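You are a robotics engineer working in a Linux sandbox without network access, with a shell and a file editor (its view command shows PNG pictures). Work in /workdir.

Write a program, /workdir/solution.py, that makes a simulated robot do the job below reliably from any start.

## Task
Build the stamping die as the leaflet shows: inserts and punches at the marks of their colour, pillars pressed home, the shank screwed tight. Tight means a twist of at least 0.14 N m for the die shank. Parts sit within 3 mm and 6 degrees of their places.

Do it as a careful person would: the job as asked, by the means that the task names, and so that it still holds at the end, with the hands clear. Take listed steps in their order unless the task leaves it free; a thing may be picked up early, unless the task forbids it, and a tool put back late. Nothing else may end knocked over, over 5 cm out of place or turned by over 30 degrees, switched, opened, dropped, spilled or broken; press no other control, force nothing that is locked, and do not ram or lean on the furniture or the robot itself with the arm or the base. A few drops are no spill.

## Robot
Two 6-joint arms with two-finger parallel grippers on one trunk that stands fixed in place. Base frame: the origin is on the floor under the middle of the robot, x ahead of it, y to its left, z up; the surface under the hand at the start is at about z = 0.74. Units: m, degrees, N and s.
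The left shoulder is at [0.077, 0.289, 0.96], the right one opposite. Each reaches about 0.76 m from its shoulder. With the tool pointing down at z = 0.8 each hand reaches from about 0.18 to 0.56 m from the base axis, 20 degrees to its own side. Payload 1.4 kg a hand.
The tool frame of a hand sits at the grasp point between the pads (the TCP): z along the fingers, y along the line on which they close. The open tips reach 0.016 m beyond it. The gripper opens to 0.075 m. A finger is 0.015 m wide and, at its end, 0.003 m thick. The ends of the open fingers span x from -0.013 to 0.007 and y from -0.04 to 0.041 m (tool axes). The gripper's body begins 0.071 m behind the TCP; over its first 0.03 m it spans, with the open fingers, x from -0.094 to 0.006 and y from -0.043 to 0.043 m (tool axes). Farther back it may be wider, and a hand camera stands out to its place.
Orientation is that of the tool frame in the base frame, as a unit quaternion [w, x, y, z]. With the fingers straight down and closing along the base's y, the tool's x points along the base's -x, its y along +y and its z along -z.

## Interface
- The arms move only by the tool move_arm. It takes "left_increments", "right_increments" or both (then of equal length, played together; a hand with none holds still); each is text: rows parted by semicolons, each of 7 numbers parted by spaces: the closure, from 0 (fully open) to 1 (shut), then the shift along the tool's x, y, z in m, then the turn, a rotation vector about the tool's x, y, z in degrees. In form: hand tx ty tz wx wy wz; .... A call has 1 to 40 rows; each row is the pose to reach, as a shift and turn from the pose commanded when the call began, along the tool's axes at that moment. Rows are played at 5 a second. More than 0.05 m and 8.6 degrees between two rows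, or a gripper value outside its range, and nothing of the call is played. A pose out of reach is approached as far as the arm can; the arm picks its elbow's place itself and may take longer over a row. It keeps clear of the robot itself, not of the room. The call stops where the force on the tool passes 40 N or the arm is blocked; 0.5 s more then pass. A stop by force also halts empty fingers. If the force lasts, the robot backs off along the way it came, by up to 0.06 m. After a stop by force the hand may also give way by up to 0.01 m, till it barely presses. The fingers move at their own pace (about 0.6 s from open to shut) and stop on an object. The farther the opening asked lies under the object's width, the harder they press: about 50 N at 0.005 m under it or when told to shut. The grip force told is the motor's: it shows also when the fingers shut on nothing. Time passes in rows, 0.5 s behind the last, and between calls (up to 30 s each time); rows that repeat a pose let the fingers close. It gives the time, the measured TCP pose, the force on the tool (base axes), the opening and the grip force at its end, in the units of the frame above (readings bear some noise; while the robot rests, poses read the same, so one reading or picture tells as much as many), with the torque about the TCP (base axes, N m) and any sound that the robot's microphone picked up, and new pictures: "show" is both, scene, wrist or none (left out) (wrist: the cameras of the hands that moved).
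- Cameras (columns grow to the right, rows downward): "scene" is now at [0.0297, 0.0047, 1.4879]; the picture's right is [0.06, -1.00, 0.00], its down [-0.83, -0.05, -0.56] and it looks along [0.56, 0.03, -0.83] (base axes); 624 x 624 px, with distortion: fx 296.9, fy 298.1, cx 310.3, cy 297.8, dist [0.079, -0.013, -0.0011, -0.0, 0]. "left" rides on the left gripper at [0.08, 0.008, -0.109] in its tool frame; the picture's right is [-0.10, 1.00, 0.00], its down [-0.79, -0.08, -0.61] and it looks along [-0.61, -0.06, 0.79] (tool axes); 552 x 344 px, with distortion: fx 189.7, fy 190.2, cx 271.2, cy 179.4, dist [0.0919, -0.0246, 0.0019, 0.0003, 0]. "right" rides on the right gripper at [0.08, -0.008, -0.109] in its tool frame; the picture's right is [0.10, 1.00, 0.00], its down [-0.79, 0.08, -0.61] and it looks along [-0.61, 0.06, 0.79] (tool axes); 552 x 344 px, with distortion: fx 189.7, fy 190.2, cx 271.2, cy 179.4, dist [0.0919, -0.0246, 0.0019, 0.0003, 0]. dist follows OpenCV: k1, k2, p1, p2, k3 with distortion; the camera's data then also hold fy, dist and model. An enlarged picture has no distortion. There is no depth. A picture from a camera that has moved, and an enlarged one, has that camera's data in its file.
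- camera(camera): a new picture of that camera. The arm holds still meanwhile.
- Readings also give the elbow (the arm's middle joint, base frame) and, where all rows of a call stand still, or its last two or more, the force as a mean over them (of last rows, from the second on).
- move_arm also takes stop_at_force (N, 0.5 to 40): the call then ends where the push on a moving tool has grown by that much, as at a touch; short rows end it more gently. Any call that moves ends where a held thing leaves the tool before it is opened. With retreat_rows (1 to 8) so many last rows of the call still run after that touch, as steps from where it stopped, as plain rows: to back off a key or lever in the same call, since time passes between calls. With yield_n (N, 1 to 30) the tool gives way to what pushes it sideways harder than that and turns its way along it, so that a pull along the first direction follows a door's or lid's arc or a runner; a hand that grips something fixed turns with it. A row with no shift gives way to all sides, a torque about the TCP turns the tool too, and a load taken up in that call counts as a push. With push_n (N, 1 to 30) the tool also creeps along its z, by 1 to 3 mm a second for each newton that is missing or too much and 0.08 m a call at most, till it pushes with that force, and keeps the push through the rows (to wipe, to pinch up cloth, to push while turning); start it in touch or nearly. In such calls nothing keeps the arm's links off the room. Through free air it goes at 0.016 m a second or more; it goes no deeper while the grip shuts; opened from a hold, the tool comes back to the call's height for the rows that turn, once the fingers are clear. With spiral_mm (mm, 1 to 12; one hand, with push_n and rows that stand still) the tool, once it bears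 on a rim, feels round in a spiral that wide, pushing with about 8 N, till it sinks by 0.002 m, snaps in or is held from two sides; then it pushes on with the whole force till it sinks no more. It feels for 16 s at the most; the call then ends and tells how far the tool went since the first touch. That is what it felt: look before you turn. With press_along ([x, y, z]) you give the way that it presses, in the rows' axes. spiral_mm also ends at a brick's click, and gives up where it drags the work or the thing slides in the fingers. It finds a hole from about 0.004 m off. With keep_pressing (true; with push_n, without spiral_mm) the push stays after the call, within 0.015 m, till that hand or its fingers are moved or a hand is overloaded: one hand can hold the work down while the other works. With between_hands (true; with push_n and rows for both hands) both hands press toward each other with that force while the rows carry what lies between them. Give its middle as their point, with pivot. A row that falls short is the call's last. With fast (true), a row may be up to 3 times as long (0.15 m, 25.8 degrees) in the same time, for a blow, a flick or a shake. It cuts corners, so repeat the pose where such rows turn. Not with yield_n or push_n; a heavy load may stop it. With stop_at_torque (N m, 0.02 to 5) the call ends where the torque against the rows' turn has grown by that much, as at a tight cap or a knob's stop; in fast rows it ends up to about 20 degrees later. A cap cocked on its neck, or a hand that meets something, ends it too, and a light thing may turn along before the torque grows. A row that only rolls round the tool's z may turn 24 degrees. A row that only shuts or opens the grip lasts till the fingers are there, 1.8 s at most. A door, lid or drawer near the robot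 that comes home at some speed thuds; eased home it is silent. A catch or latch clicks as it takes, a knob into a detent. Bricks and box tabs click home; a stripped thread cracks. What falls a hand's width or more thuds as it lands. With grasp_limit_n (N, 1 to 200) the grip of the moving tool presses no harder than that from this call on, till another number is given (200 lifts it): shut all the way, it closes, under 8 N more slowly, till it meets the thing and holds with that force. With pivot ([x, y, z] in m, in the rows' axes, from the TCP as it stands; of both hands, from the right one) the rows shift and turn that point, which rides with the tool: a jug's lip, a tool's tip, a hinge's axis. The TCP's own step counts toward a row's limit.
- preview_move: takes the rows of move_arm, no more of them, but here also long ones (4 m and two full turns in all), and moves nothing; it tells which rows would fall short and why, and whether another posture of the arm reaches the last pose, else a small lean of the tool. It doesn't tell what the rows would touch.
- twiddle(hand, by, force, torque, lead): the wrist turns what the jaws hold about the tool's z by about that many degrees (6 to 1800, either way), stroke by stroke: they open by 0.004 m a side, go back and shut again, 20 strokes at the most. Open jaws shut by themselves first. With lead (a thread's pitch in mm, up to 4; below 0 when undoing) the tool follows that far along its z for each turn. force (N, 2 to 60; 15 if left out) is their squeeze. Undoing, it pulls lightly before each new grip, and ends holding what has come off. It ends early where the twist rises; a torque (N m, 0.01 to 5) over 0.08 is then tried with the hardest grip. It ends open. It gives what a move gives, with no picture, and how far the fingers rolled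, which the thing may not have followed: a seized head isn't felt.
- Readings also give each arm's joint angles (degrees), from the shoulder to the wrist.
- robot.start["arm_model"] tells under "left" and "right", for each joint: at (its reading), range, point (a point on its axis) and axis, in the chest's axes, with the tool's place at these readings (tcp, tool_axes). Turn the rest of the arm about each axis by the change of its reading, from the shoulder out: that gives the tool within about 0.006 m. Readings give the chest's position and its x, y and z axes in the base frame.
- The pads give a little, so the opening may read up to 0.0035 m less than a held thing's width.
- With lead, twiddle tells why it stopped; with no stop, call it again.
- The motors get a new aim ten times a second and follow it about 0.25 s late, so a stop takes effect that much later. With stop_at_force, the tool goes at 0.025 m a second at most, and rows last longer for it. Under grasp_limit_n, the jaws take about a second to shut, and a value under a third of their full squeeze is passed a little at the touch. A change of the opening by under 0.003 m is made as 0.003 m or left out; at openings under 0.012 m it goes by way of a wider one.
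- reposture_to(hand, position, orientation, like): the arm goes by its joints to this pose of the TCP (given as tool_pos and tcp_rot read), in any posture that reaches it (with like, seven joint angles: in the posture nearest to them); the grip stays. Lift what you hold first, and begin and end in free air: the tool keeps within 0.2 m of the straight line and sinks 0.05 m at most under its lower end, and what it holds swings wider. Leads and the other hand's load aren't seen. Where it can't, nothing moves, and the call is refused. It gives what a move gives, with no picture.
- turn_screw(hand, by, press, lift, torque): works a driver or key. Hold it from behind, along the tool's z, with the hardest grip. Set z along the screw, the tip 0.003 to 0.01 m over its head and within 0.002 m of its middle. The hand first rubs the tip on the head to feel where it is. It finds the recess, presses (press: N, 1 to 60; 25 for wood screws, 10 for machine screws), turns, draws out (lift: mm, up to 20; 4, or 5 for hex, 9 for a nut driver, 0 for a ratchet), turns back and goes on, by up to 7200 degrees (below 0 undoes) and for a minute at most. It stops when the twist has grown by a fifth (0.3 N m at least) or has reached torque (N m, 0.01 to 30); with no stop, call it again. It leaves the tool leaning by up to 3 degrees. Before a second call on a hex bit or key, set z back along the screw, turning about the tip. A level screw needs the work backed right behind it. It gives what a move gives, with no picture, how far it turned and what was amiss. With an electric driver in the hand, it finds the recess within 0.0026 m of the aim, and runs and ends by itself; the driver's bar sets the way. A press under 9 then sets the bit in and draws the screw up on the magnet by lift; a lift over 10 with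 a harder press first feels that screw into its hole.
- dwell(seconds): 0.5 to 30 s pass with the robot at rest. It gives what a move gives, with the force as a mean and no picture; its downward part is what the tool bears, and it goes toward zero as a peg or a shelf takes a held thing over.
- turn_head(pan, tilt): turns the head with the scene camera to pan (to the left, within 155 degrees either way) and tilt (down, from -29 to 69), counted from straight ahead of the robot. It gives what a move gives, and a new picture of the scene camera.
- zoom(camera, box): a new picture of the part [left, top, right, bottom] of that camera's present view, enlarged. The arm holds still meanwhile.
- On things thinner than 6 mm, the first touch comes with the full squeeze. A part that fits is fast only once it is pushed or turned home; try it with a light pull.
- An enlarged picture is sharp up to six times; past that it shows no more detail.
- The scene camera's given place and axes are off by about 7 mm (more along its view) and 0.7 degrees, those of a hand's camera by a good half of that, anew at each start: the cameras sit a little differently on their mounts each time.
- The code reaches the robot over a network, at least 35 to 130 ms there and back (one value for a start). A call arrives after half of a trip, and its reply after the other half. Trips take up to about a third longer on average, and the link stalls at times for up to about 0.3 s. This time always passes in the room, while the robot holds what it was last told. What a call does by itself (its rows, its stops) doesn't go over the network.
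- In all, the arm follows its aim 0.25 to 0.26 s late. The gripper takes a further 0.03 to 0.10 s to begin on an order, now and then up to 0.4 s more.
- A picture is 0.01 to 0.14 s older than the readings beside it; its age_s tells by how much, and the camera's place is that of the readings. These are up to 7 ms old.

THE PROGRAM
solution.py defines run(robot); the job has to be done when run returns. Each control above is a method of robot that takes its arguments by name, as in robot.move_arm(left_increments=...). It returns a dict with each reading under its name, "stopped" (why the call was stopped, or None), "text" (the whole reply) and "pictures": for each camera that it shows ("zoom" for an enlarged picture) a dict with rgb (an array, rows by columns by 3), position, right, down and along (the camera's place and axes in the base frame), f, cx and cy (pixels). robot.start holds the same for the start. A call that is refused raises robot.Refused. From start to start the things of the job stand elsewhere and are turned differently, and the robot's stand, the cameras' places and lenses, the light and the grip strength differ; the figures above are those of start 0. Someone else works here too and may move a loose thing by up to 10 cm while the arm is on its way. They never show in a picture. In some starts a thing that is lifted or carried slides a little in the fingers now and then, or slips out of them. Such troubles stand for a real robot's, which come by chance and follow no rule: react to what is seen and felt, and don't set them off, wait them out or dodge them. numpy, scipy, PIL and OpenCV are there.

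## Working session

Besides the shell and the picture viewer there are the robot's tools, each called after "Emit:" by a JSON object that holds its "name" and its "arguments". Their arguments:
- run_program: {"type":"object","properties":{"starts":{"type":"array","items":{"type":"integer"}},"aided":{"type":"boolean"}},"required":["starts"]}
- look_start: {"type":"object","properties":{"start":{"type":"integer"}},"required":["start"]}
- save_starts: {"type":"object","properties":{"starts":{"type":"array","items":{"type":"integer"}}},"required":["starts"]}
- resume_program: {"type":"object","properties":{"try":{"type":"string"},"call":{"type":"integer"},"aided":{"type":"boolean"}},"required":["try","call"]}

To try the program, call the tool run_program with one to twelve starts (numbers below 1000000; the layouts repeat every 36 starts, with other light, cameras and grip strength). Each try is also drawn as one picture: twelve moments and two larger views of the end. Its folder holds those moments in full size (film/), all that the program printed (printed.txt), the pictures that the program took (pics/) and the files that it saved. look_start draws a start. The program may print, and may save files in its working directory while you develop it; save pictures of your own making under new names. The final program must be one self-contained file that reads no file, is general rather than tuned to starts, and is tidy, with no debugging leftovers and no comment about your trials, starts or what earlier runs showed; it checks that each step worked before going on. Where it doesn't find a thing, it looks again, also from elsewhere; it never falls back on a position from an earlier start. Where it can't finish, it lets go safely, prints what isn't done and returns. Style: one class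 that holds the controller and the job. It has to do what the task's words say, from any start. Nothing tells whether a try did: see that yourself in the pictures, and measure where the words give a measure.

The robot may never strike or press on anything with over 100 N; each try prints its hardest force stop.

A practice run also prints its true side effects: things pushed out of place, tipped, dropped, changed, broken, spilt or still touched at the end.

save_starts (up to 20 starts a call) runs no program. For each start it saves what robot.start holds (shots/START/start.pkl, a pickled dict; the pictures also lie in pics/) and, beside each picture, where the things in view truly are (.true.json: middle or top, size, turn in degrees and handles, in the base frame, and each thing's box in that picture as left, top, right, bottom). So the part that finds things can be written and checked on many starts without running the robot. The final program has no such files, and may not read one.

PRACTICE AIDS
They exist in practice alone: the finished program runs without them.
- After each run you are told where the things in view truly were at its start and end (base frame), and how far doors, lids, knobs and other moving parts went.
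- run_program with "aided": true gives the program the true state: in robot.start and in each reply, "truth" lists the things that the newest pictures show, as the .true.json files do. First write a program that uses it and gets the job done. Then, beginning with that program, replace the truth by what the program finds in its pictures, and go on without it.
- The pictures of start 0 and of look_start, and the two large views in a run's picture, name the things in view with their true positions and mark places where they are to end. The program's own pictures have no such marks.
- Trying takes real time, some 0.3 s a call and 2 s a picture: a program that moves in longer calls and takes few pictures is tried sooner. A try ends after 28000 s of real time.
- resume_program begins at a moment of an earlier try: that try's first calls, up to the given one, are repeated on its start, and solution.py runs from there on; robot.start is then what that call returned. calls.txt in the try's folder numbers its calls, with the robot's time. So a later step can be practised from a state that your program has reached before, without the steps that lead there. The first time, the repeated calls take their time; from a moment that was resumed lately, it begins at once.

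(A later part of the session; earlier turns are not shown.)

```bash
cd /workdir; cat src/f_handle.py
```

```text
    # ---- planning grips

    def handiest(self, hand, stops, opening, obstacles, needed, push=0.0):
        """Of several series of tool poses the easiest that keeps clear: its cost and its index."""
        joints = self.joints_for(hand, stops)
        costs = strain(joints).max(1) + min(self.failures, 2) * self.random.random(len(stops))  # a new try goes another way
        points, best = self.hand_skin(hand, opening), (np.inf, None)
        for index in np.argsort(costs):
            if costs[index] >= best[0]:
                break
            room = self.room(hand, joints[index], points, obstacles, TABLE - 12, push)
            if room > needed:
                best = min(best, (costs[index] + max(1 - room / (4 * needed), 0), index), key=lambda option: option[0])
        return best

    def plan(self, part, source=None, target=None, stances=None):
        """The easiest way to take a part from where it is, or from a source, and to fit it at a target; else None."""
        how, fitting, obstacles, plans = HANDLING[part.kind], HANDLING[part.name], self.obstacles(part), []
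        source = part.pose if source is None else source
        push = 0 if how.short else PRESS[2] if part.name == "pillar" else 1.5 * fitting.push
        if target is not None:
            stances = stances or [(tilt, skew) for tilt in how.tilts for skew in how.skews if skew != 90]
            target = target @ at(yaw=fitting.turns) @ inv(SHAPES[part.kind].rest)
            target = at(z=np.linspace(how.short, fitting.rise, 3)) @ target[:, None]
        for hand, (tilt, skew) in itertools.product(self.arms, stances or itertools.product(ANY_TILT, how.skews)):
            poses = grips(part.kind, tilt, skew)
            takes = (source @ poses)[:, None]
            takes = np.concatenate([at(z=part.draw()) @ takes, backed(takes, np.linspace(0, APPROACH, 3))], 1)
            leaves = takes if target is None else target @ poses[0]
            bound = sum(strain(self.joints_for(hand, stops)).max(1).min() for stops in (takes, leaves)) / (1 + (target is None))
            plans.append(Record(hand=hand, takes=takes, leaves=leaves, poses=poses, cost=(tilt / 35) ** 2, bound=bound, twist=at()))
        best = None
        for plan in sorted(plans, key=lambda plan: plan.cost + plan.bound):
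            if plan.cost + plan.bound >= (best.cost if best else np.inf):
                break
            cost, leave = 0, 0
            if target is not None:
                cost, leave = self.handiest(plan.hand, plan.leaves, how.width, obstacles, 0.5, push)
            for margin in (9, 5):
                plan.opening = min(how.width + 2 * margin, OPEN)
                more, take = self.handiest(plan.hand, plan.takes, plan.opening, obstacles, 2.5)
                if take is not None:
                    break
            plan.cost += cost + more + (9 - margin) / 4
            if plan.cost < (best.cost if best else np.inf):
                best, plan.grip = plan, plan.poses[take]
                plan.turn = at(yaw=fitting.turns[leave] - how.turns[take])
        return best

    # ---- taking hold

    def find_closely(self, hand, part):
        """Corrects the part's pose with the hand's camera, and makes sure that it is about where it was."""
        view = self.look(hand, corners_of([body(part)]), 18)
        kind, pose = part.kind, part.pose
        if part.state == "loose":
            fit = self.spot(view, part, 22)
        else:
            fit = align(view, [body(part)], self.obstacles(part) + view.own, pose @ at(z=HANDLING[kind].height),
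                        (3.5, 3.5, 1.5, 0.5, 0.5, 1))
            fit = Record(kind=kind, pose=fit.move @ pose) if fit.support > 0.35 else None
        if fit:
            part.kind, part.pose = fit.kind, fit.pose
        elif part is not self.shoe and (part.state == "loose" or self.failures > 1):
            part.lose(pose)
        if not fit or fit.kind != kind or np.abs(vector_of(inv(pose) @ fit.pose)).max() > 10:
            raise Trouble(f"the {part.name} is not where it was")

    def approach(self, hand, part, grip, opening):
        """Looks at the part closely and brings the hand, so far open, above a pose given in the part's frame."""
        arm, above = self.arms[hand], backed(part.pose @ grip, APPROACH)
        self.use(hand)
        arm.opening = OPEN
        direct = (self.sees(hand, above, corners_of([body(part)]))
                  and self.room(hand, self.joints_for(hand, above), self.hand_skin(hand), self.obstacles()) > 4)
        if direct:
            self.travel(hand, above)
        elif not self.visit(hand, part.pose[:3, 3], (0, 0, 190)):
            raise Trouble(f"there is no view of the {part.name}")
        self.find_closely(hand, part)
        if part.state == "loose" and not self.failures:
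            self.check_ground(hand, part.pose[:3, 3])
        arm.opening = opening
        if not direct:
            self.travel(hand, backed(part.pose @ grip, APPROACH))

    def settle(self, hand, goal, within, point=(0, 0, 0)):
        """Repeats a move until a point of the tool is about that near its goal, asking a little less each time."""
        for leeway in (1, 1.2, 1.5, 2, 2.5):
            if norm(self.miss(hand, goal, point) * [1, 1, 0.5]) < within * leeway:
                break
            self.glide(hand, goal)

    def holds(self, hand):
        return -5.5 < self.width(hand) - self.arms[hand].span < 3

    def clasp(self, hand, part):
        self.arms[hand].span = HANDLING[part.kind].width
        self.set_opening(hand, 0)
        if part.state == "propped" and self.width(hand) > 7:  # it may lie otherwise than it seemed to
            self.arms[hand].span = self.width(hand) + 1
        if not self.holds(hand):
            raise Trouble(f"the fingers missed the {part.name}")

    def grasp(self, part, plan):
        """Closes the fingers on the part."""
        hand, arm, how = plan.hand, self.arms[plan.hand], HANDLING[part.kind]
        self.approach(hand, part, plan.twist @ plan.grip, plan.opening + abs(heading(plan.twist)) * 0.7)
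        part.pose = part.pose @ plan.twist
        goal = part.pose @ plan.grip
        self.glide(hand, backed(goal, how.depth + 6), 10)
        self.glide(hand, goal, 6)
        self.settle(hand, goal, 1.3)
        off = vector_of(inv(goal) @ self.tool(hand)) * [1, 0, 1, 0, 1, 0]
        if norm(off[:3]) > 5:
            raise Trouble(f"the fingers do not get down to the {part.name}")
        self.clasp(hand, part)
        if part.state == "racked":
            part.home = part.pose
        arm.held, arm.grip, arm.snags = part, inv(plan.grip @ motion(off)), 0
        part.traces, self.heard = [], ""

    def lift(self, hand):
        part = self.arms[hand].held
        self.glide(hand, at(z=part.draw()) @ self.tool(hand), 6, HANDLING[part.kind].weight * UP)

    def see_grip(self, hand, view, jarred=False):
        """Measures how the held part sits between the fingers; it may have slid down, or turned if it was jarred."""
        arm, tool = self.arms[hand], self.tool(hand, view.source)
        spread, fits = (2, 0.7, 2, 0.5, 5 if jarred else 1.5, 0.5), []
        for drop in np.arange(0, max(HANDLING[arm.held.kind].depth - 6, 13), 6):
            pose = at(z=-drop) @ tool @ arm.grip
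            fit = align(view, [(SHAPES[arm.held.kind], pose)], view.own, tool @ at(z=10), spread)
            fits.append((fit.support - (drop > 0) * 0.06, fit.move @ pose))
        support, pose = max(fits, key=lambda fit: fit[0])
        if support < 0.35:
            raise Trouble(f"the {arm.held.name} is not seen in the fingers")
        arm.grip = inv(tool) @ pose

    def release(self, hand, rise):
        """Lets go of the part where it is and draws the hand up."""
        arm = self.arms[hand]
        self.lean(hand, np.zeros(3))
        part, pose = arm.held, self.tool(hand)
        part.pose, arm.held = pose @ arm.grip, None
        self.set_opening(hand, arm.span + SLACK)
        self.glide(hand, at(z=rise) @ pose, 9)

    def lean(self, hand, force):
        """Changes the force on what the tool touches, staying where it is."""
        rows = int(norm(force - self.arms[hand].force) / 3) + 1
        self.follow(hand, np.tile(self.joints(hand), (rows, 1)), force, False)

    # ---- moving things about the bench

    def free_places(self, hand, part, reserved):
        """For one spot after another, those handy for the hand first, the poses where the part stands clear of all."""
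        spots = np.stack(np.meshgrid(*[np.arange(low, high, 20) for low, high in zip(*BENCH)]), -1).reshape(-1, 2)
        costs = np.abs(norm(spots - SHOULDERS[hand][:2], axis=1) - 400) + 0.25 * norm(spots - part.pose[:2, 3], axis=1)
        points, obstacles = skin(SHAPES[part.kind], 10), self.obstacles(part) + list(reserved)
        for spot in spots[np.argsort(costs)[:1200]]:
            poses = at(*spot, TABLE, yaw=np.arange(0, 360, 30))
            poses = poses[self.inland(carry(poses, points)) > 20]
            poses = [pose for pose in poses if clearance(carry(pose, points), obstacles, 35) >= 28]
            if poses:
                yield np.array(poses)

    def landing(self, hand, reserved=(), suits=lambda pose: True):
        """A free place that suits, at which the hand can stand the part that it holds."""
        arm = self.arms[hand]
        for places in itertools.islice(self.free_places(hand, arm.held, reserved), 150):
            for lean in HANDLING[arm.held.kind].leans:
                poses = places @ inv(arm.grip @ at(pitch=lean) if lean else arm.grip)
                stops = at(z=[0, 25]) @ poses[:, None]
                options = [k for k in np.flatnonzero(strain(self.joints_for(hand, stops)).max(1) < 2.5) if suits(places[k])]
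                if options:
                    _, best = self.handiest(hand, stops[options], arm.span, self.obstacles(), 2.5)
                    if best is not None:
                        return poses[options[best]]
        raise Trouble(f"there is no place to set the {arm.held.name} down")

    def shoves(self, part):
        """Ways to move a part with a fingertip: a plate towed by an end hole, anything else pushed from behind.

        Each has the tip's place in the part's frame, its direction, and the part's poses on the way, a STRIDE apart.
        """
        lengths = STRIDE * np.arange(1, 20)
        if part.kind in PLATES:
            for end, bearing in itertools.product((0, 180), range(-100, 101, 20)):
                hole = at(yaw=end) @ at(POSTS[1])
                towed = [part.pose @ hole]
                way = at(yaw=heading(towed[0]) + bearing)[:3, 0]
                for length in lengths:
                    drawbar = TRAIL * towed[-1][:3, 0] + STRIDE * way
                    towed.append(at(*(towed[0][:3, 3] + length * way), yaw=np.degrees(np.arctan2(drawbar[1], drawbar[0]))))
                yield hole[:3, 3] + (HANDLING[part.kind].height - 4) * UP, way, np.array(towed[1:]) @ at(POSTS[0])
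            return
        shape = SHAPES[part.kind], at()
        middle = (corners_of([shape]).min(0) + corners_of([shape]).max(0)) / 2
        for back in at(yaw=np.arange(0, 360, 30))[:, :3, 0]:
            tip = next(tip for tip in middle + np.arange(0, 200, 2)[:, None] * back if clearance(tip, [shape]) > 10)
            way = unit(-part.pose[:3, :3] @ back * [1, 1, 0])
            yield np.r_[tip[:2], 4], way, at(*((lengths[:, None] - 6) * way).T) @ part.pose

    def plan_shove(self, hand, part):
        """The shortest shove to where the part can be gripped: the tool in the part's frame, its shift, the part's end."""
        points, obstacles, options = skin(SHAPES[part.kind], 10), self.obstacles(part), []
        shore, gap = min(self.inland(carry(part.pose, points)), 10), min(self.gap(part, part.kind, part.pose) - 1, 5)
        for tip, way, poses in self.shoves(part):
            clear = itertools.takewhile(lambda cloud: clearance(cloud, obstacles) > gap and self.inland(cloud) >= shore,
                                        carry(poses, points))
            options += [(count, tip, way, poses) for count in range(3, len(list(clear)) + 1, 2)]
        yaws, tilts = np.array(list(itertools.product(range(0, 360, 15), range(-10, 56, 5)))).T
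        for count, tip, way, poses in sorted(options, key=lambda option: option[0]):
            if self.plan(part, poses[count - 1]) and self.plan(part, poses[count - 3]):
                hooks, shift = at(*tip) @ pointing(yaws, tilts) @ at(1.5, 0, -FINGER[0, 0]), count * STRIDE * way
                starts = part.pose @ hooks
                stops = np.stack([starts, backed(starts, APPROACH), at(*shift / 2) @ starts, at(*shift) @ starts], 1)
                _, best = self.handiest(hand, stops, 0, obstacles, 2.5, 4)
                if best is not None:
                    return hooks[best], shift, poses[count - 1]
        part.lose(part.pose)
        raise Trouble(f"the {part.name} cannot be reached")

    def shove(self, part):
        """Moves a part that no hand can grip where it lies, with the shut fingertips."""
        hand = self.nearest_hand(part.pose)
        hook, shift, end = self.plan_shove(hand, part)
        self.approach(hand, part, hook, 0)
        push = 3.0 * (part.kind in PLATES)
        for hop in HOPS[:5]:
            goal = part.pose @ at(*np.multiply(hop, 1.5)) @ hook
            self.glide(hand, at(z=12) @ goal, force=np.zeros(3))
            self.settle(hand, at(z=12) @ goal, 1.0)
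            self.glide(hand, goal, 4, -0.7 * push * UP, False)
            if self.miss(hand, goal)[2] < 3:
                break
        self.lean(hand, push * (unit(shift) - UP))
        self.glide(hand, at(*shift) @ goal, 5, free=False)
        self.lean(hand, np.zeros(3))
        self.glide(hand, at(z=30) @ self.tool(hand), 5)
        part.traces = []
        part.lose(end)
        self.review()
        if part.pose is None:
            self.hunt(part)

    def twists(self, part):
        """Turns, the least first, that the closing fingers can give a part: about its upright axis, or toward level."""
        points, obstacles, how = skin(SHAPES[part.kind], 10), self.obstacles(part), HANDLING[part.kind]
        yield at()
        if part.state == "propped":
            pinch, level = at(z=how.height - how.depth / 2), vector_of(inv(part.pose) @ upright(part.pose))
            yield from pinch @ motion(np.outer((0.5, 1), level)) @ inv(pinch)
        for yaw in (15, -15, 30, -30, 50, -50)[:6 if part.name == "guide" else 4 * ("insert" in part.name)]:
            if clearance(carry(part.pose @ at(yaw=np.linspace(0, yaw, 5)), points), obstacles) > 2:
                yield at(yaw=yaw)

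    def plan_pickup(self, part):
        """Any way to pick the part up, or None."""
        for twist in [] if part.pose is None else self.twists(part):
            plan = self.plan(part, part.pose @ twist)
            if plan:
                plan.twist = twist
                return plan
        return None

    def pick_up(self, part):
        """Lifts a part with any grip, after a shove if need be; gives the hand."""
        plan = self.plan_pickup(part)
        if plan is None:
            self.shove(part)
            plan = self.plan_pickup(part)
        if plan is None:
            raise Trouble(f"the {part.name} cannot be reached")
        self.grasp(part, plan)
        self.lift(plan.hand)
        return plan.hand

    def take(self, part, **purpose):
        """Lifts a part with a grip that serves the purpose, after moving it to where there is one; gives the plan."""
        plan = self.plan(part, **purpose)
        if plan is None and part.state != "racked":
            self.set_down(self.pick_up(part), suits=lambda pose: self.plan(part, pose, **purpose))
            plan = self.plan(part, **purpose)
        if plan is None:
            raise Trouble(f"there is no way to take the {part.name}")
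        self.grasp(part, plan)
        self.lift(plan.hand)
        return plan

    def put_away(self, hand):
        """Returns the held part to the rack, or puts it on a free place of the bench."""
        arm = self.arms[hand]
        part, best = arm.held, None
        self.withdraw(hand)
        if part.kind in RACKED:
            self.see_grip(hand, self.look(hand, corners_of([(SHAPES[part.kind], self.tool(hand) @ arm.grip)]), 30), True)
            goals = part.home @ at(yaw=HANDLING[part.kind].turns) @ inv(arm.grip)
            _, best = self.handiest(hand, at(z=[0, DRAW]) @ goals[:, None], arm.span, self.obstacles(), 0.5)
        if best is None:
            self.set_down(hand)
            return
        self.travel(hand, at(z=DRAW) @ goals[best])
        goal = self.enter(hand, goals[best], RACK_TOP - RACKED[part.kind])
        if goal is None:
            raise Trouble(f"the {part.name} does not go back into the rack")
        self.glide(hand, goal, 5, free=False)
        self.release(hand, DRAW)
        part.pose, part.state = part.home, "racked"

    def set_down(self, hand, reserved=(), suits=lambda pose: True):
        """Stands the held part on a free place of the bench that suits, and lets go."""
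        arm = self.arms[hand]
        part, goal = arm.held, self.landing(hand, reserved, suits)
        self.travel(hand, at(z=25) @ goal)
        self.glide(hand, at(z=-3) @ goal, 5, -UP, False)
        self.release(hand, max(corners_of([(SHAPES[part.kind], goal @ arm.grip)])[:, 2].max() - goal[2, 3] + 25, 25))
        part.pose, part.state = at(*part.pose[:2, 3], TABLE, yaw=heading(part.pose)), "loose"

    def let_go(self, hand):
        """As a last resort, lowers the held part over free ground until it rests on something, and opens the fingers."""
        arm = self.arms[hand]
        part = arm.held
        self.withdraw(hand)
        with suppress(Trouble):
            self.travel(hand, at(z=25) @ self.landing(hand))
        pose = self.tool(hand)
        gap = carry(pose, self.hand_skin(hand, arm.span))[:, 2].min() - TABLE - 3
        for joints in itertools.takewhile(lambda joints: slack(joints) > 0, self.line(hand, pose, at(z=-gap) @ pose, 5)):
            self.follow(hand, joints[None], free=False)
            if self.miss(hand, self.tool(hand, joints))[2] > 6:
                break
        self.release(hand, 25)
        part.lose(part.pose)

    def turn_over(self, part):
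        """Gives a fallen part a quarter turn and stands it on the bench."""
        after, rest = FALLS[part.kind].after, SHAPES[part.kind].rest
        plan = self.take(part, stances=RIGHTING)
        arm = self.arms[plan.hand]
        arm.grip = arm.grip @ inv(plan.turn) @ rest @ inv(SHAPES[after].rest)
        part.kind = after
        self.set_down(plan.hand)

    def shoe_way(self):
        """Where both hands reach the shoe well, with the ground swept on the way and what stands on it."""
        start = self.shoe.pose
        spots = np.vstack([start[:2, 3], list(itertools.product(range(260, 420, 10), range(-130, 130, 10)))])
        left, right = (norm(spots - shoulder[:2], axis=1) for shoulder in SHOULDERS.values())
        costs = sum(np.maximum(excess, 0) ** 2 for excess in ((right - 415) / 15, (left - 440) / 30, (295 - spots[:, 0]) / 20))
        costs += norm(spots - start[:2, 3], axis=1) / 150 + 0.5 * (np.arange(len(spots)) > 0)
        foot = carry(start, outline(196, 92, 0))
        others = {part: carry(part.pose, skin(SHAPES[part.kind], 10)) for part in self.parts
                  if part is not self.shoe and part.pose is not None}
        best = Record(cost=np.inf)
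        for index in np.argsort(costs):
            if costs[index] >= best.cost:
                break
            target = at(*(spots[index] - start[:2, 3])) @ start
            end = carry(target, outline(196, 92, 0))
            swept = solid(np.vstack([ring + z * UP for ring in (foot, end) for z in (0, 150)])), at()
            berth = block(196, 92, 0, 0, 150), target
            blocking = [part for part, cloud in others.items() if clearance(cloud, [swept], 14) < 14
                        or clearance(cloud, [berth], 60) < (22 if part.state == "loose" else 55)]
            cost = costs[index] + 1.2 * len(blocking)
            if cost < best.cost and all(part.state == "loose" for part in blocking) and self.inland(end) > 5:
                best = Record(cost=cost, target=target, blocking=blocking, swept=swept)
        if best.cost == np.inf:
            raise Trouble("there is no room for the shoe within reach")
        return best

    def bring_shoe(self):
        """Slides the shoe, which is too heavy to lift, to where both hands reach it."""
        way = self.shoe_way()
        shift = (way.target - self.shoe.pose)[:3, 3]
        if norm(shift) < 8:
            return
        for part in way.blocking:
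            self.set_down(self.pick_up(part), [way.swept])
        plan = self.plan(self.shoe, target=way.target)
        if plan is None:
            raise Trouble("the shoe is out of reach")
        hand, plan.opening = plan.hand, 2 * SLOTS[1] - 3.5
        self.grasp(self.shoe, plan)
        start, drag = self.tool(hand), 5 * unit(shift) + 6 * UP
        self.lean(hand, drag)
        self.glide(hand, at(*shift) @ start, 7, free=False)
        self.release(hand, 40)
        self.review()
```

```bash
cd /workdir; cat src/g_job.py src/h_run.py; cat dev/hp.py dev/cfg.py
```

```text
    # ---- fitting parts to the die

    def assembly(self):
        return [self.shoe] + [part for part in self.parts if part.state == "fitted"]

    def place_die(self, pose):
        level = at(*pose[:2, 3], TABLE, yaw=heading(pose))
        for part in self.assembly():
            part.pose = level @ part.seat

    def see_die(self, view, others, leave_out=None):
        """The shoe's pose as the view shows it, from a match of the shoe and all that is on it."""
        bodies = [body(part) for part in self.assembly() if part is not leave_out]
        fit = align(view, bodies, others + view.own, self.shoe.pose @ at(z=40), DIE_SPREAD)
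        if fit.support < 0.35:
            raise Trouble("the die is not seen where it was")
        seen = fit.move @ self.shoe.pose
        self.place_die(seen)
        return seen

    def look_at_die(self, hand, part_body):
        return self.look(hand, np.vstack([corners_of([part_body]), carry(self.shoe.pose, outline(170, 80, 0, 24))]), 4)

    def sight_seat(self, hand, seat, jarred):
        """Holds the part over its seat, a plate beside it, and looks at both; gives the tool's pose at the seat."""
        arm = self.arms[hand]
        shape, how = SHAPES[arm.held.kind], HANDLING[arm.held.kind]
        sides = np.array([-72, 72] if arm.held.kind in PLATES else [0])
        poses = at(z=how.rise) @ self.shoe.pose @ seat @ at(y=sides) @ inv(arm.grip)
        self.travel(hand, poses[strain(self.joints_for(hand, poses)).argmin()])
        view = self.look_at_die(hand, (shape, self.tool(hand) @ arm.grip))
        self.see_grip(hand, view, jarred)
        return self.see_die(view, [(shape, self.tool(hand, view.source) @ arm.grip)]) @ seat @ inv(arm.grip)

    def enter(self, hand, goal, height):
        """Takes the held part past a rim that it meets at that height above its goal.

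        While the part lands on the rim, it hops to places round about. Gives the goal that led in, or None.
        """
        arm = self.arms[hand]
        depth, point = min(height, 11), arm.grip[:3, 3]
        ahead = unit(goal[:3, 0] * [1, 1, 0])
        for count, (along, across) in enumerate(HOPS):
            aim = at(*(along * ahead + across * np.cross(UP, ahead))) @ goal
            inner = aim @ self.raised(hand, height - depth)
            if count:
                above = inner @ self.raised(hand, self.miss(hand, inner, point)[2] + 3)
                self.glide(hand, above, 5, free=False)
                self.settle(hand, above, 0.9, point)
            self.glide(hand, inner, 4, free=False)
            miss = self.miss(hand, inner, point)
            if miss[2] < (depth + HANDLING[arm.held.kind].proud - 0.5) / 2 and norm(miss[:2]) < 5:
                return aim
        return None

    def raised(self, hand, height):
        """The move of the tool that raises the held part along its own axis."""
        grip = self.arms[hand].grip
        return grip @ at(z=height) @ inv(grip)

    def lower(self, hand, goal, short):
        """Takes the held part down past all rims to its seat, or so far short of it; tells if it got there."""
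        arm = self.arms[hand]
        how, point = HANDLING[arm.held.kind], arm.grip[:3, 3]
        if norm(self.miss(hand, goal)[:2]) > 20:
            self.glide(hand, goal @ self.raised(hand, how.rise))
        for gap in (8, 3):
            above = goal @ self.raised(hand, how.rims[0] - how.seat + gap)
            self.glide(hand, above, 9)
        self.settle(hand, above, 0.9, point)
        for rim in [rim for rim in how.rims if rim > how.seat + short]:
            if rim != how.rims[0]:
                self.glide(hand, goal @ self.raised(hand, rim - how.seat + 2), 7, free=False)
            goal = self.enter(hand, goal, rim - how.seat)
            if goal is None:
                return False
        self.glide(hand, goal @ self.raised(hand, short), 7, free=False)
        return True

    def press(self, hand, goal):
        """Pushes the held part onto its seat, a pillar harder and harder until it snaps in; tells if it is there."""
        arm = self.arms[hand]
        how, point = HANDLING[arm.held.kind], arm.grip[:3, 3]
        self.lean(hand, -how.push * UP)
        if arm.held.kind != "pillar":
            return self.miss(hand, goal, point)[2] < how.proud + 1.5
        for push in PRESS:
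            if "snap" not in self.heard and norm(self.miss(hand, goal, point)[:2]) < 7:
                self.lean(hand, -push * UP)
        return "snap" in self.heard

    def mount(self, hand, seat, short=0):
        """Carries the held part to its seat and lets it go there."""
        part = self.arms[hand].held
        how, part.seat = HANDLING[part.kind], seat
        for tries in range(4 if part.name in RACKED else 3):
            goal = self.sight_seat(hand, seat, tries > 0)
            if self.lower(hand, goal, short) and (short or self.press(hand, goal)):
                break
            self.glide(hand, goal @ self.raised(hand, how.rise), force=how.weight * UP, free=False)
        else:
            raise Trouble(f"the {part.kind} does not go in")
        part.state = "fitted"
        self.release(hand, min(how.rise, 45))
        part.pose = self.shoe.pose @ seat

    def seated(self, hand, part, proud):
        """Whether a part is at its seat, or at most so far above it; else notes that it is stuck or lost."""
        self.set_opening(hand, OPEN)
        part.state = "fitted"
        view = self.look_at_die(hand, body(part))
        shoe = self.see_die(view, [body(part)], part)
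        others = [(SHAPES[other.kind], shoe @ other.seat) for other in self.assembly() if other is not part] + view.own
        shape, seat, fits = SHAPES[part.kind], shoe @ part.seat, []
        for rise, spread in [(0, (0.5, 0.5, 3, 0.4, 0.4, 0.4))] + [(rise, (1.5, 1.5, 4, 2, 4, 1)) for rise in (8, 18)]:
            pose = seat @ at(z=rise)
            fit = align(view, [(shape, pose)], others, pose, spread)
            fits.append((fit.support - (rise > 0) * 0.18, fit.move @ pose))
            if fit.support > 0.6:
                break
        support, pose = max(fits, key=lambda fit: fit[0])
        if support < 0.33:
            part.lose(part.pose)
        elif (corners_of([(shape, pose)]) - corners_of([(shape, seat)]))[:, 2].max() > proud:
            part.state, part.pose = "stuck", self.shoe.pose @ inv(shoe) @ pose
        return part.state == "fitted"

    def seated_aslant(self, hand, part, proud):
        """The same, seen from one side."""
        seat = self.shoe.pose @ part.seat
        part.pose = seat if part.pose is None else part.pose
        self.visit(hand, seat[:3, 3] + HANDLING[part.kind].height * UP, (self.random.uniform(-80, 80), 10, 190))
        return self.seated(hand, part, proud)

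    def inspect(self, hand, part, proud):
        if not self.seated(hand, part, proud) and not self.seated_aslant(hand, part, proud):
            raise Trouble(f"the {part.name} is not at its seat")

    def seat_for(self, kind):
        """Where the next part of a kind belongs, in the shoe's frame."""
        fitted = sum(part.kind == kind for part in self.assembly())
        if kind == "guide":
            return at(0, SLOTS[fitted], HANDLING[kind].seat)
        return at(POSTS[fitted] if ORDER.count(kind) == 2 else self.stations.get(kind.split()[0], 0), 0, HANDLING[kind].seat)

    def next_part(self, name):
        """The nearest part of that name that is not fitted yet."""
        spares = [part for part in self.parts if part.name == name and part.state != "fitted"]
        if all(part.pose is None for part in spares):
            self.seek(spares)
        spares = [part for part in spares if part.pose is not None]
        if not spares:
            raise Trouble(f"no {name} is to be found")
        return min(spares, key=lambda part: norm(part.pose[:3, 3] - self.shoe.pose[:3, 3]))

    def mount_fallen(self, part, seat):
        """Takes a part of the rack from where it lies straight to its seat, with the hand leaning; gives the hand."""
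        kind, rest = part.kind, SHAPES[part.kind].rest
        plan = self.take(part, target=self.shoe.pose @ seat, stances=RIGHTING)
        arm = self.arms[plan.hand]
        part.kind, arm.grip = part.name, arm.grip @ rest
        try:
            self.mount(plan.hand, seat @ plan.turn, HANDLING[kind].short)
        finally:
            if arm.held and part.state != "fitted" and "snap" not in self.heard:
                part.kind, arm.grip = kind, arm.grip @ inv(rest)
        self.visit(plan.hand, part.pose[:3, 3] + HANDLING[part.kind].height * UP, (0, 0, 190))
        return plan.hand

    def fit_part(self, count):
        """Fits the part that has this many before it in the leaflet's order."""
        for part in self.parts:
            if part.state == "stuck":
                self.seated_aslant(self.nearest_hand(part.pose), part, HANDLING[part.kind].proud)
            if part.pose is None and part.traces and (self.failures or part.name == ORDER[count]):
                self.hunt(part)
            if part.state == "propped":
                self.put_away(self.pick_up(part))
        if len(self.assembly()) > count + 1:
            return
        if self.failures and not count:
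            self.bring_shoe()
        part, seat = self.next_part(ORDER[count]), self.seat_for(ORDER[count])
        while part.kind in FALLS and part.name not in RACKED:
            self.turn_over(part)
        if part.kind in FALLS:
            hand = self.mount_fallen(part, seat)
        else:
            plan = self.take(part, target=self.shoe.pose @ seat)
            hand = plan.hand
            self.mount(hand, seat @ plan.turn)
        self.inspect(hand, part, HANDLING[part.kind].proud)

    def hunt(self, part):
        """Looks for a lost part round its traces: on the bench, at its seat, in the rack, on or in other things."""
        places = part.traces[:1] + [place for place in part.traces[-1:] if norm(place - part.traces[0]) > 50]
        for place in places[::-1]:
            hand = self.nearest_hand(at(*place))
            fit = self.find_fallen(self.circle(hand, place), part, place)
            where = fit.pose[:2, 3] if fit else place
            if part.seat is not None and norm(where - (self.shoe.pose @ part.seat)[:2, 3]) < 10:
                part.kind = part.name
                if self.seated_aslant(hand, part, HANDLING[part.kind].proud):
                    return
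            if fit and part.home is not None and norm((fit.pose - part.home)[:3, 3]) < 8:
                part.kind, part.pose, part.state = part.name, part.home, "racked"
            elif fit:
                part.kind, part.pose, part.state = fit.kind, fit.pose, fit.state
            if part.pose is not None:
                return

    # ---- screwing the shank

    def stroke(self, hand, shank):
        """Joints, 2 degrees apart, for the longest clockwise turn that the hand can make round the shank."""
        yaws = np.arange(0, -720, -2)
        joints = self.joints_for(hand, shank.pose @ at(z=2, yaw=yaws) @ grips("shank", 0)[0])
        limits = np.flatnonzero(slack(joints) < 6)
        longest = np.diff(limits).argmax()
        path = joints[limits[longest] + 1:limits[longest + 1]]
        if len(path) < 30:
            raise Trouble("the shank is out of reach")
        return path

    def twist(self, hand):
        return self.reading[hand + "_torque"][2]

    def turn_shank(self, hand, shank, path, loads):
        """Grips the shank, turns it through one stroke or until it is tight, and lets go; adds to the loads felt."""
        self.follow(hand, path[1:7:2])
        idle = [self.twist(hand)]
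        self.clasp(hand, shank)
        place = 5
        while place < len(path) - 1 and not tight(loads):
            easy = max(loads[-3:]) < 0.08
            step = min(9 if easy else 1, len(path) - 1 - place)
            place += step
            self.follow(hand, path[place:place - step:-3][::-1], -3 * UP, False)
            loads.append(self.twist(hand) - np.median(idle[-5:]))
            if easy and loads[-1] < 0.08:
                idle.append(self.twist(hand))
        self.lean(hand, np.zeros(3))
        self.set_opening(hand, 44)

    def tighten(self):
        """Screws the shank down stroke by stroke until the twist has risen."""
        self.fit_part(len(ORDER) - 1)
        shank = next(part for part in self.parts if part.kind == "shank")
        hand = self.nearest_hand(shank.pose)
        self.use(hand)
        path = self.stroke(hand, shank)
        self.travel(hand, at(z=40) @ self.tool(hand, path[len(path) // 6]))
        self.inspect(hand, shank, HANDLING["shank"].proud)
        path, loads = self.stroke(hand, shank), [0.0]
        self.arms[hand].opening = 44
        self.glide(hand, self.tool(hand, path[len(path) // 6]))
        self.follow(hand, path[len(path) // 6::-3])
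        for _ in range(1 + 900 // len(path)):
            self.turn_shank(hand, shank, path, loads)
            if tight(loads):
                break
            self.follow(hand, path[::-3])
        else:
            raise Trouble("the shank does not come tight")
        self.withdraw(hand)
        self.inspect(hand, shank, 3.5)

    # ---- the whole job

    def review(self):
        """Finds the die and all loose parts anew in the scene camera's view."""
        self.use(None)
        view = self.panorama()
        fit = align(view, [body(part) for part in self.assembly()], view.own, self.shoe.pose, SCENE_SPREAD)
        if fit.support > 0.5:
            self.place_die(grounded(fit.move @ self.shoe.pose, view))
        else:
            fit = self.spot(view, self.shoe, 130, SCENE_SPREAD)
            if fit:
                self.place_die(grounded(fit.pose, view))
        self.take_stock(view)

    def free_hands(self):
        """Puts back what the hands hold and takes them out of the way."""
        for hand, arm in self.arms.items():
            if arm.lost:
                self.regain(hand)
            part = arm.held
            if part and part is not self.shoe and not self.holds(hand):
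                part.lose(self.tool(hand) @ arm.grip)
                arm.held = None
            elif part is self.shoe or part and (part.state == "fitted" or "snap" in self.heard):
                part.state = "loose" if part is self.shoe else "fitted"
                self.release(hand, 25)
            elif part:
                arm.snags += 1
                (self.put_away if arm.snags <= 3 else self.let_go)(hand)
            if arm.opening == 0:
                self.lean(hand, np.zeros(3))
                self.set_opening(hand, self.width(hand) + 2 * SLACK)
            if self.tool(hand)[2, 3] < TABLE + 200:
                self.withdraw(hand)
        self.use(None)

    def attempt(self, step, *arguments):
        """Does a step; after trouble it clears the hands, looks again and starts the step anew."""
        for self.failures in range(TRIES):
            try:
                if self.failures:
                    self.free_hands()
                    if self.mat is not None:
                        self.review()
                step(*arguments)
                return True
            except (Trouble, self.robot.Refused, ValueError) as trouble:
                print(f"Trouble: {trouble}.")
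        return False

    def build(self):
        steps = [("finding the parts", self.survey), ("placing the shoe", self.bring_shoe),
                 *[(kind, self.fit_part, count) for count, kind in enumerate(ORDER)], ("tightening the shank", self.tighten)]
        while steps and self.attempt(*steps[0][1:]):
            steps.pop(0)
        self.attempt(self.free_hands)
        print("Not done: " + ", ".join(step[0] for step in steps) if steps else "The die is built.")


def run(robot):
    DieBuilder(robot).build()
"""offline hunts"""
import sys; sys.path.insert(0,'/workdir/dev')
import vf,off,lib,time,re
from lib import *
lib.align=vf._align if hasattr(vf,'_align') else lib.align
import harness; lib.align=harness._align; harness.tr=lambda *a:None
NF=2
def case(run,c):
    import os
    b=off.load(run,c); L=vf.load(run); V=[]
    line=next(l for l in open(f'/workdir/runs/{run}/trace.txt') if '] hunt' in l and int(l[1:].split()[0])>=c); end=int(line[1:].split()[0])
    for k,v in enumerate(L['views']):
        if c<v['call']<=end and v['camera']!='scene':
            f=next(f for f in L['fits'] if f['view']==k)
            if not any(g['view']==k and g['by']=='match' for g in L['fits']): continue
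            g=[g for g in L['fits'] if g['view']==k and g['by']=='match'][-1]; w=vf.getview(L,g); f=g; w.own=f['others'][-3:]; V.append(w)
    for p in b.parts:
        if not hasattr(p,'traces'): p.traces=[] if p.last is None or p.pose is not None else [p.last[:2,3]]
    if not isinstance(b.clutter,list): b.clutter=[b.clutter*(k in(4,5,7)) for k in range(8)]
    p=next(p for p in b.parts if p.pose is None and p.traces)
    return b,p,V,line
if __name__=='__main__':
  ims=[]
  for a in sys.argv[1:]:
    run,c=a.split(':'); b,p,V,line=case(run,int(c)); t=time.time()
    F=sorted(b.fallen_fits(V,p,p.traces[-1]),key=lambda f:-f.merit)
    print(a,len(V),round(time.time()-t),'s',re.sub(r'array| +',' ',line.split('true')[-1])[:90].strip())
    for f in F[:NF]: print('   ',f.state,f.kind,corners_of([(SHAPES[f.kind],f.pose)]).mean(0).round(),'tilt',round(np.degrees(np.arccos(f.pose[2,2]))),round(f.merit,2),[round(float(x.support),2) for x in f.fits],np.round(f.shown,1),flush=True)
    for v in V[:1]:
        if F: ims.append(label(cv2.resize(crop(draw(v,[(SHAPES[F[0].kind],F[0].pose)],b.obstacles()+v.own),v,[(SHAPES[F[0].kind],F[0].pose)],2,90),(400,330)),a[4:]))
  sheet(ims,5)
def main(b):
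    names=sorted(set(ORDER)); rng=G.rng
    G.drops={str(n):'on' for n in rng.choice(names,6,replace=False)}
    print('drops',list(G.drops))
    b.build()
```

```bash
cd /workdir; nproc; free -g | head -2; cat dev/trace.py; cat dev/harness.py
```

```text
2
               total        used        free      shared  buff/cache   available
Mem:               3           0           3           0           0           3
def _g(b,r,F,h,goal,pace=8,force=None,free=True): return (' ',b.miss(h,goal).round(1),'' if free else 'C',round(b.tool(h)[2,3]-740,1))
traced('glide',_g)
traced('lean',lambda b,r,F,h,f:(f,b.tool(h)[:3,3].round(1),b.reading[h+'_contact_force']))
traced('take',lambda b,r,F,p,**k:r and (p.kind,r.hand,'cost',r.cost,'tilt',round(np.degrees(np.arccos(-r.grip[2,2]))),'open',r.opening))
traced('find_closely',lambda b,r,F,h,p:(p.kind,p.pose[:3,3].round(1),[round(f['support'],2) for f in F]))
traced('landing',lambda b,r,F,h,*a,**k:(b.arms[h].held.kind,(r@b.arms[h].grip)[:3,3].round(),b.joints_for(h,r).round()))
traced('turn_over',lambda b,r,F,p:(p.kind,r))
traced('check_ground',lambda *a:None)
traced('grasp',lambda b,r,F,p,pl:(p.kind,'w',b.width(pl.hand)))
traced('see_grip',lambda b,r,F,*a,**k:fs(F))
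traced('travel',lambda b,r,F,h,g:(' ',b.miss(h,g).round(1),''))
traced('see_die',lambda b,r,F,*a,**k:fs(F))
traced('enter',lambda b,r,F,h,g,ht:(b.arms[h].held.kind,h,None if r is None else (inv(g)@r)[:3,3].round(1)))
traced('seated',lambda b,r,F,h,p,pr:(p.kind,r,*fs(F[1:])))
traced('shoe_way',lambda b,r,F:(b.shoe.pose[:2,3].round(),r.target[:2,3].round(),r.cost,[p.kind for p in r.blocking]))
traced('plan_pickup',lambda b,r,F,p:(p.kind,'twist_for',r and vector_of(r.twist)[3:].round()) if not r or abs(vector_of(r.twist)).max()>1 else None)
traced('shove',lambda b,r,F,p:(p.kind,None if p.pose is None else p.pose[:2,3].round()))
traced('put_away',lambda b,r,F,h:(h,))
for _n in('play','mount','pick_up'): traced(_n,lambda *a,**k:None)
def _press(b,r,F,h,g):
    arm=b.arms[h]; p=arm.held; o=[p.kind,r,repr(b.heard),-arm.force[2],b.miss(h,g,arm.grip[:3,3]).round(1)]
    if G.diag:
        sh=SHAPES[p.kind]; v=b.look_at_die(h,(sh,b.tool(h)@arm.grip)); T=b.tool(h,v.source)
        f=_align(v,[body(q) for q in b.assembly()],[(sh,T@arm.grip)]+v.own,b.shoe.pose@at(z=40),(2.5,2.5,2.5,.6,.6,.5))
        seat=f.move@b.shoe.pose@p.seat; ah=unit(T[:3,0]*[1,1,0]); e=(T@arm.grip-seat)[:3,3]
        o+=['DIAG',h,np.array([e@ah,e@np.cross(UP,ah),e[2]]).round(1),'rot',vector_of(inv(seat)@T@arm.grip)[3:].round(1),round(f.support,2)]
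    return o
G.diag=True
traced('press',_press)
traced('read_marks',lambda b,r,F,v:(r,b.stations))
traced('overlook',lambda b,r,F:([p.kind for p in b.parts if p.pose is None],[p.kind for p in b.parts if p.state=='racked']))
traced('review',lambda b,r,F:([p.kind for p in b.parts if p.pose is None],[(p.kind,p.pose[:2,3].round()) for p in b.parts if p.pose is not None and p.kind in FALLS],*fs(F[:1]),len(F)))
traced('seek',lambda b,r,F,ps:([p.kind for p in ps if p.pose is None],len(F)))
traced('turn_shank',lambda b,r,F,h,s,p,l:(len(p),np.round(l[-14:],2)))
traced('free_hands',lambda b,r,F:())
traced('regain',lambda b,r,F,h:(h,b.arms[h].lost))
_att=DieBuilder.attempt
def _attempt(b,step,*a):
    r=_att(b,step,*a); tr('== STEP',step.__name__,*a,r,'fail',b.failures); checkpoint(); return r
DieBuilder.attempt=_attempt
for _n in ('fit_part','survey','bring_shoe','tighten','free_hands','review'):
    def _w(f):
        def g(b,*a,**k):
            try: return f(b,*a,**k)
            except ValueError as e:
                if not hasattr(e,'told'): e.told=1; traceback.print_exc(file=sys.stdout)
                raise
        g.__name__=_n; return g
    setattr(DieBuilder,_n,_w(getattr(DieBuilder,_n)))
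G.diag=False
# ---- injected drops (dev only): G.drops = {name: where}; where in 'on' (over another thing), 'edge', 'any'
G.drops={}; G.rng=np.random.default_rng(int(time.time()*1000)%2**31)
_follow=DieBuilder.follow
def _dropping(b,hand,path,force=None,free=True):
    arm=b.arms[hand]; p=arm.held
    if p and p.name in G.drops and sys._getframe(1).f_code.co_name=='travel' and not b.failures and len(path)>3:
        P=b.tool(hand,path)@arm.grip; obs=b.obstacles(); pts=skin(SHAPES[p.kind],8)
        def gap(pose):
            c=carry(pose,pts); c[:,2]=TABLE+5
            return clearance(c,obs,30)
        g=np.array([gap(q) for q in P]); g[norm(P[:,:2,3]-P[0,:2,3],axis=1)<10]=30
        want=G.drops[p.name]; ok=np.flatnonzero(g<{'on':-2,'edge':12,'any':31}[want])
        if want=='edge': ok=ok[g[ok]>-2]
        if len(ok):
            k=G.rng.choice(ok); del G.drops[p.name]
            _follow(b,hand,path[:k+1],force,free); b.set_opening(hand,min(arm.span+14,OPEN)); b.set_opening(hand,0)
            tr('DROP',p.name,want,P[k,:3,3].round(),'die',carry(inv(b.shoe.pose),P[k:k+1,:3,3])[0].round()); G.dropped=p.name
            raise Trouble('injected drop')
    return _follow(b,hand,path,force,free)
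DieBuilder.follow=_dropping
def _true(name):
    key={'red':'pilot','yellow':'slot','blue':'form','grey':'parting'}; w=name.split(); w[0]=key.get(w[0],w[0]); name={'holder':'punch plate'}.get(name,' '.join(w))
    return [(np.round(np.array(t['centre'])*1000),t['tilt'],t['n']) for k,T in G.truth.items() if name in k for t in T]
traced('hunt',lambda b,r,F,p:(p.kind,p.state,None if p.pose is None else p.pose[:3,3].round(),len(F),'true',_true(p.name)))
_hunt=DieBuilder.hunt
def _h(b,p): checkpoint(); return _hunt(b,p)
DieBuilder.hunt=_h

_pf=DieBuilder.fallen_fits
def _p(b,V,p,place):
    F=sorted(_pf(b,V,p,place),key=lambda f:-f.merit)
    for f in F[:2]: tr('PROP',f.state,f.kind,corners_of([(SHAPES[f.kind],f.pose)]).mean(0).round(),'tilt',round(np.degrees(np.arccos(f.pose[2,2]))),round(f.merit,2),[round(float(x.support),2) for x in f.fits],np.round(f.shown,1))
    return F
DieBuilder.fallen_fits=_p
import builtins
def _print(*a,**k):
    if not (a and str(a[0]).startswith('Trouble')): builtins.print(*a,**k)
    else: G.troubles=getattr(G,'troubles',0)+1; tr('TROUBLE',a[0][9:])
lib.print=_print
"""dev wrapper: logs replies and fits, pickles the state at checkpoints, resumes from one."""
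import sys,os,pickle,time,traceback,importlib
sys.path.insert(0,'/workdir/dev')
import lib
from lib import *
class Spy:
    def __init__(s,robot,n=0): s._r=robot; s.start=robot.start; s.Refused=robot.Refused; s.n=n; s.log=[]
    def __getattr__(s,name):
        f=getattr(s._r,name)
        def call(**k):
            s.n+=1; r=f(**k)
            d={a:b for a,b in r.items() if a not in('pictures','truth')}; d.update(n=s.n,call=name,args=k,aims={h:a.aim.copy() for h,a in G.b.arms.items()})
            s.log.append(d)
            if r.get('truth'):
                for t in (r['truth']['things'] if isinstance(r['truth'],dict) else r['truth']): G.truth.setdefault(t['name'],[]); G.truth[t['name']]=[u for u in G.truth[t['name']] if u['n']==s.n]+[dict(t,n=s.n)]
            X=[l for l in r['text'].split('\n') if not l.startswith(('left_','right_','time','chest','head','left joints','right joints'))]
            if X and name not in('zoom','turn_head'): tr('TEXT',name,' | '.join(X)[:400])
            return r
        return call
class G: fits=[]; views=[]; b=None; truth={}
_align=lib.align
def align(view,bodies,others,pivot,spread):
    r=_align(view,bodies,others,pivot,spread)
    if not hasattr(view,'no'):
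        view.no=len(G.views); G.views.append(dict(jpg=cv2.imencode('.jpg',view.rgb[:,:,::-1],[1,97])[1],focal=view.focal,centre=view.centre,camera=view.camera,source=view.source,call=G.b.robot.n))
    G.fits.append(dict(view=view.no,pose=view.pose.copy(),bodies=bodies,others=others,pivot=pivot,spread=spread,move=r.move,support=r.support,by=sys._getframe(1).f_code.co_name))
    return r
lib.align=align
def say(*a):
    print(f'[{G.b.robot.n} t{G.b.reading["time_s"]:.0f} f{len(G.fits)}]',*[np.round(x,2) if isinstance(x,(float,np.floating)) else x for x in a],flush=True)
lib.say=say; lib.G=G
def checkpoint(b=None):
    b=G.b; pickle.dump({k:v for k,v in vars(b).items() if k!='robot'},open(f'state_{b.robot.n}.pkl','wb'))
lib.checkpoint=checkpoint
def truth(*names):
    sh=G.truth['die shoe'][-1]; S=at(*np.array(sh['centre'][:2])*1000,740,yaw=sh['yaw'])
    for k,T in G.truth.items():
        for t in T:
            if any(n in k for n in names): say('TRUE',k,'n',t['n'],carry(inv(S),[np.array(t['centre'])*1000])[0].round(1),'size',np.array(t['size'])*1000,'z',np.array(t['foot_top_z'])*1000-740,'yaw',t['yaw']-sh['yaw'],'tilt',t['tilt'],{a:b for a,b in t.items() if a not in('name','centre','size','yaw','tilt','foot_top_z','box','n')})
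lib.truth=truth
TR=None
def tr(*a):
    TR.write(f'[{G.b.robot.n} t{G.b.reading["time_s"]:.0f} f{len(G.fits)}] '+' '.join(str(np.round(x,2) if isinstance(x,(float,np.floating)) else x) for x in a)+'\n'); TR.flush()
def traced(name,fmt):
    if not hasattr(DieBuilder,name): return
    f=getattr(DieBuilder,name)
    def g(self,*a,**k):
        n=len(G.fits)
        try: r=f(self,*a,**k)
        except Trouble as e:
            if not hasattr(e,'told'): e.told=1; tr('!!',name,e)
            raise
        try:
            o=fmt(self,r,G.fits[n:],*a,**k)
            if o is not None: tr(name,*o)
        except Exception as e: tr(name,'fmt',repr(e))
        return r
    setattr(DieBuilder,name,g)
def fs(F): return [f"{vector_of(inv(f['pivot'])@f['move']@f['pivot']).round(1)} s{f['support']:.2f}" for f in F]
exec(open('/workdir/dev/trace.py').read())
def run(robot):
    global TR
    TR=open('trace.txt','w')
    cfg={}; exec(open('/workdir/dev/cfg.py').read(),vars(lib),cfg); t0=time.time()
    state=cfg.get('STATE')
    spy=Spy(robot,int(state.split('_')[-1][:-4]) if state else 0)
    if state:
        b=DieBuilder.__new__(DieBuilder); vars(b).update(pickle.load(open('/workdir/runs/'+state,'rb'))); b.robot=spy
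    if state:
        for p in b.parts:
            if not hasattr(p,'name'): p.name=p.kind; p.last=None; p.home=p.pose if p.state=='racked' else None
        for a in b.arms.values():
            if not hasattr(a,'span'): a.span=a.held and HANDLING[a.held.kind].width
    else: b=DieBuilder(spy)
    G.b=b
    try: cfg['main'](b)
    except BaseException: traceback.print_exc(file=sys.stdout)
    finally:
        checkpoint(); pickle.dump(dict(log=spy.log,fits=G.fits,views=G.views),open('log.pkl','wb')); say('real',round(time.time()-t0),'cpu',round(time.process_time()))
```

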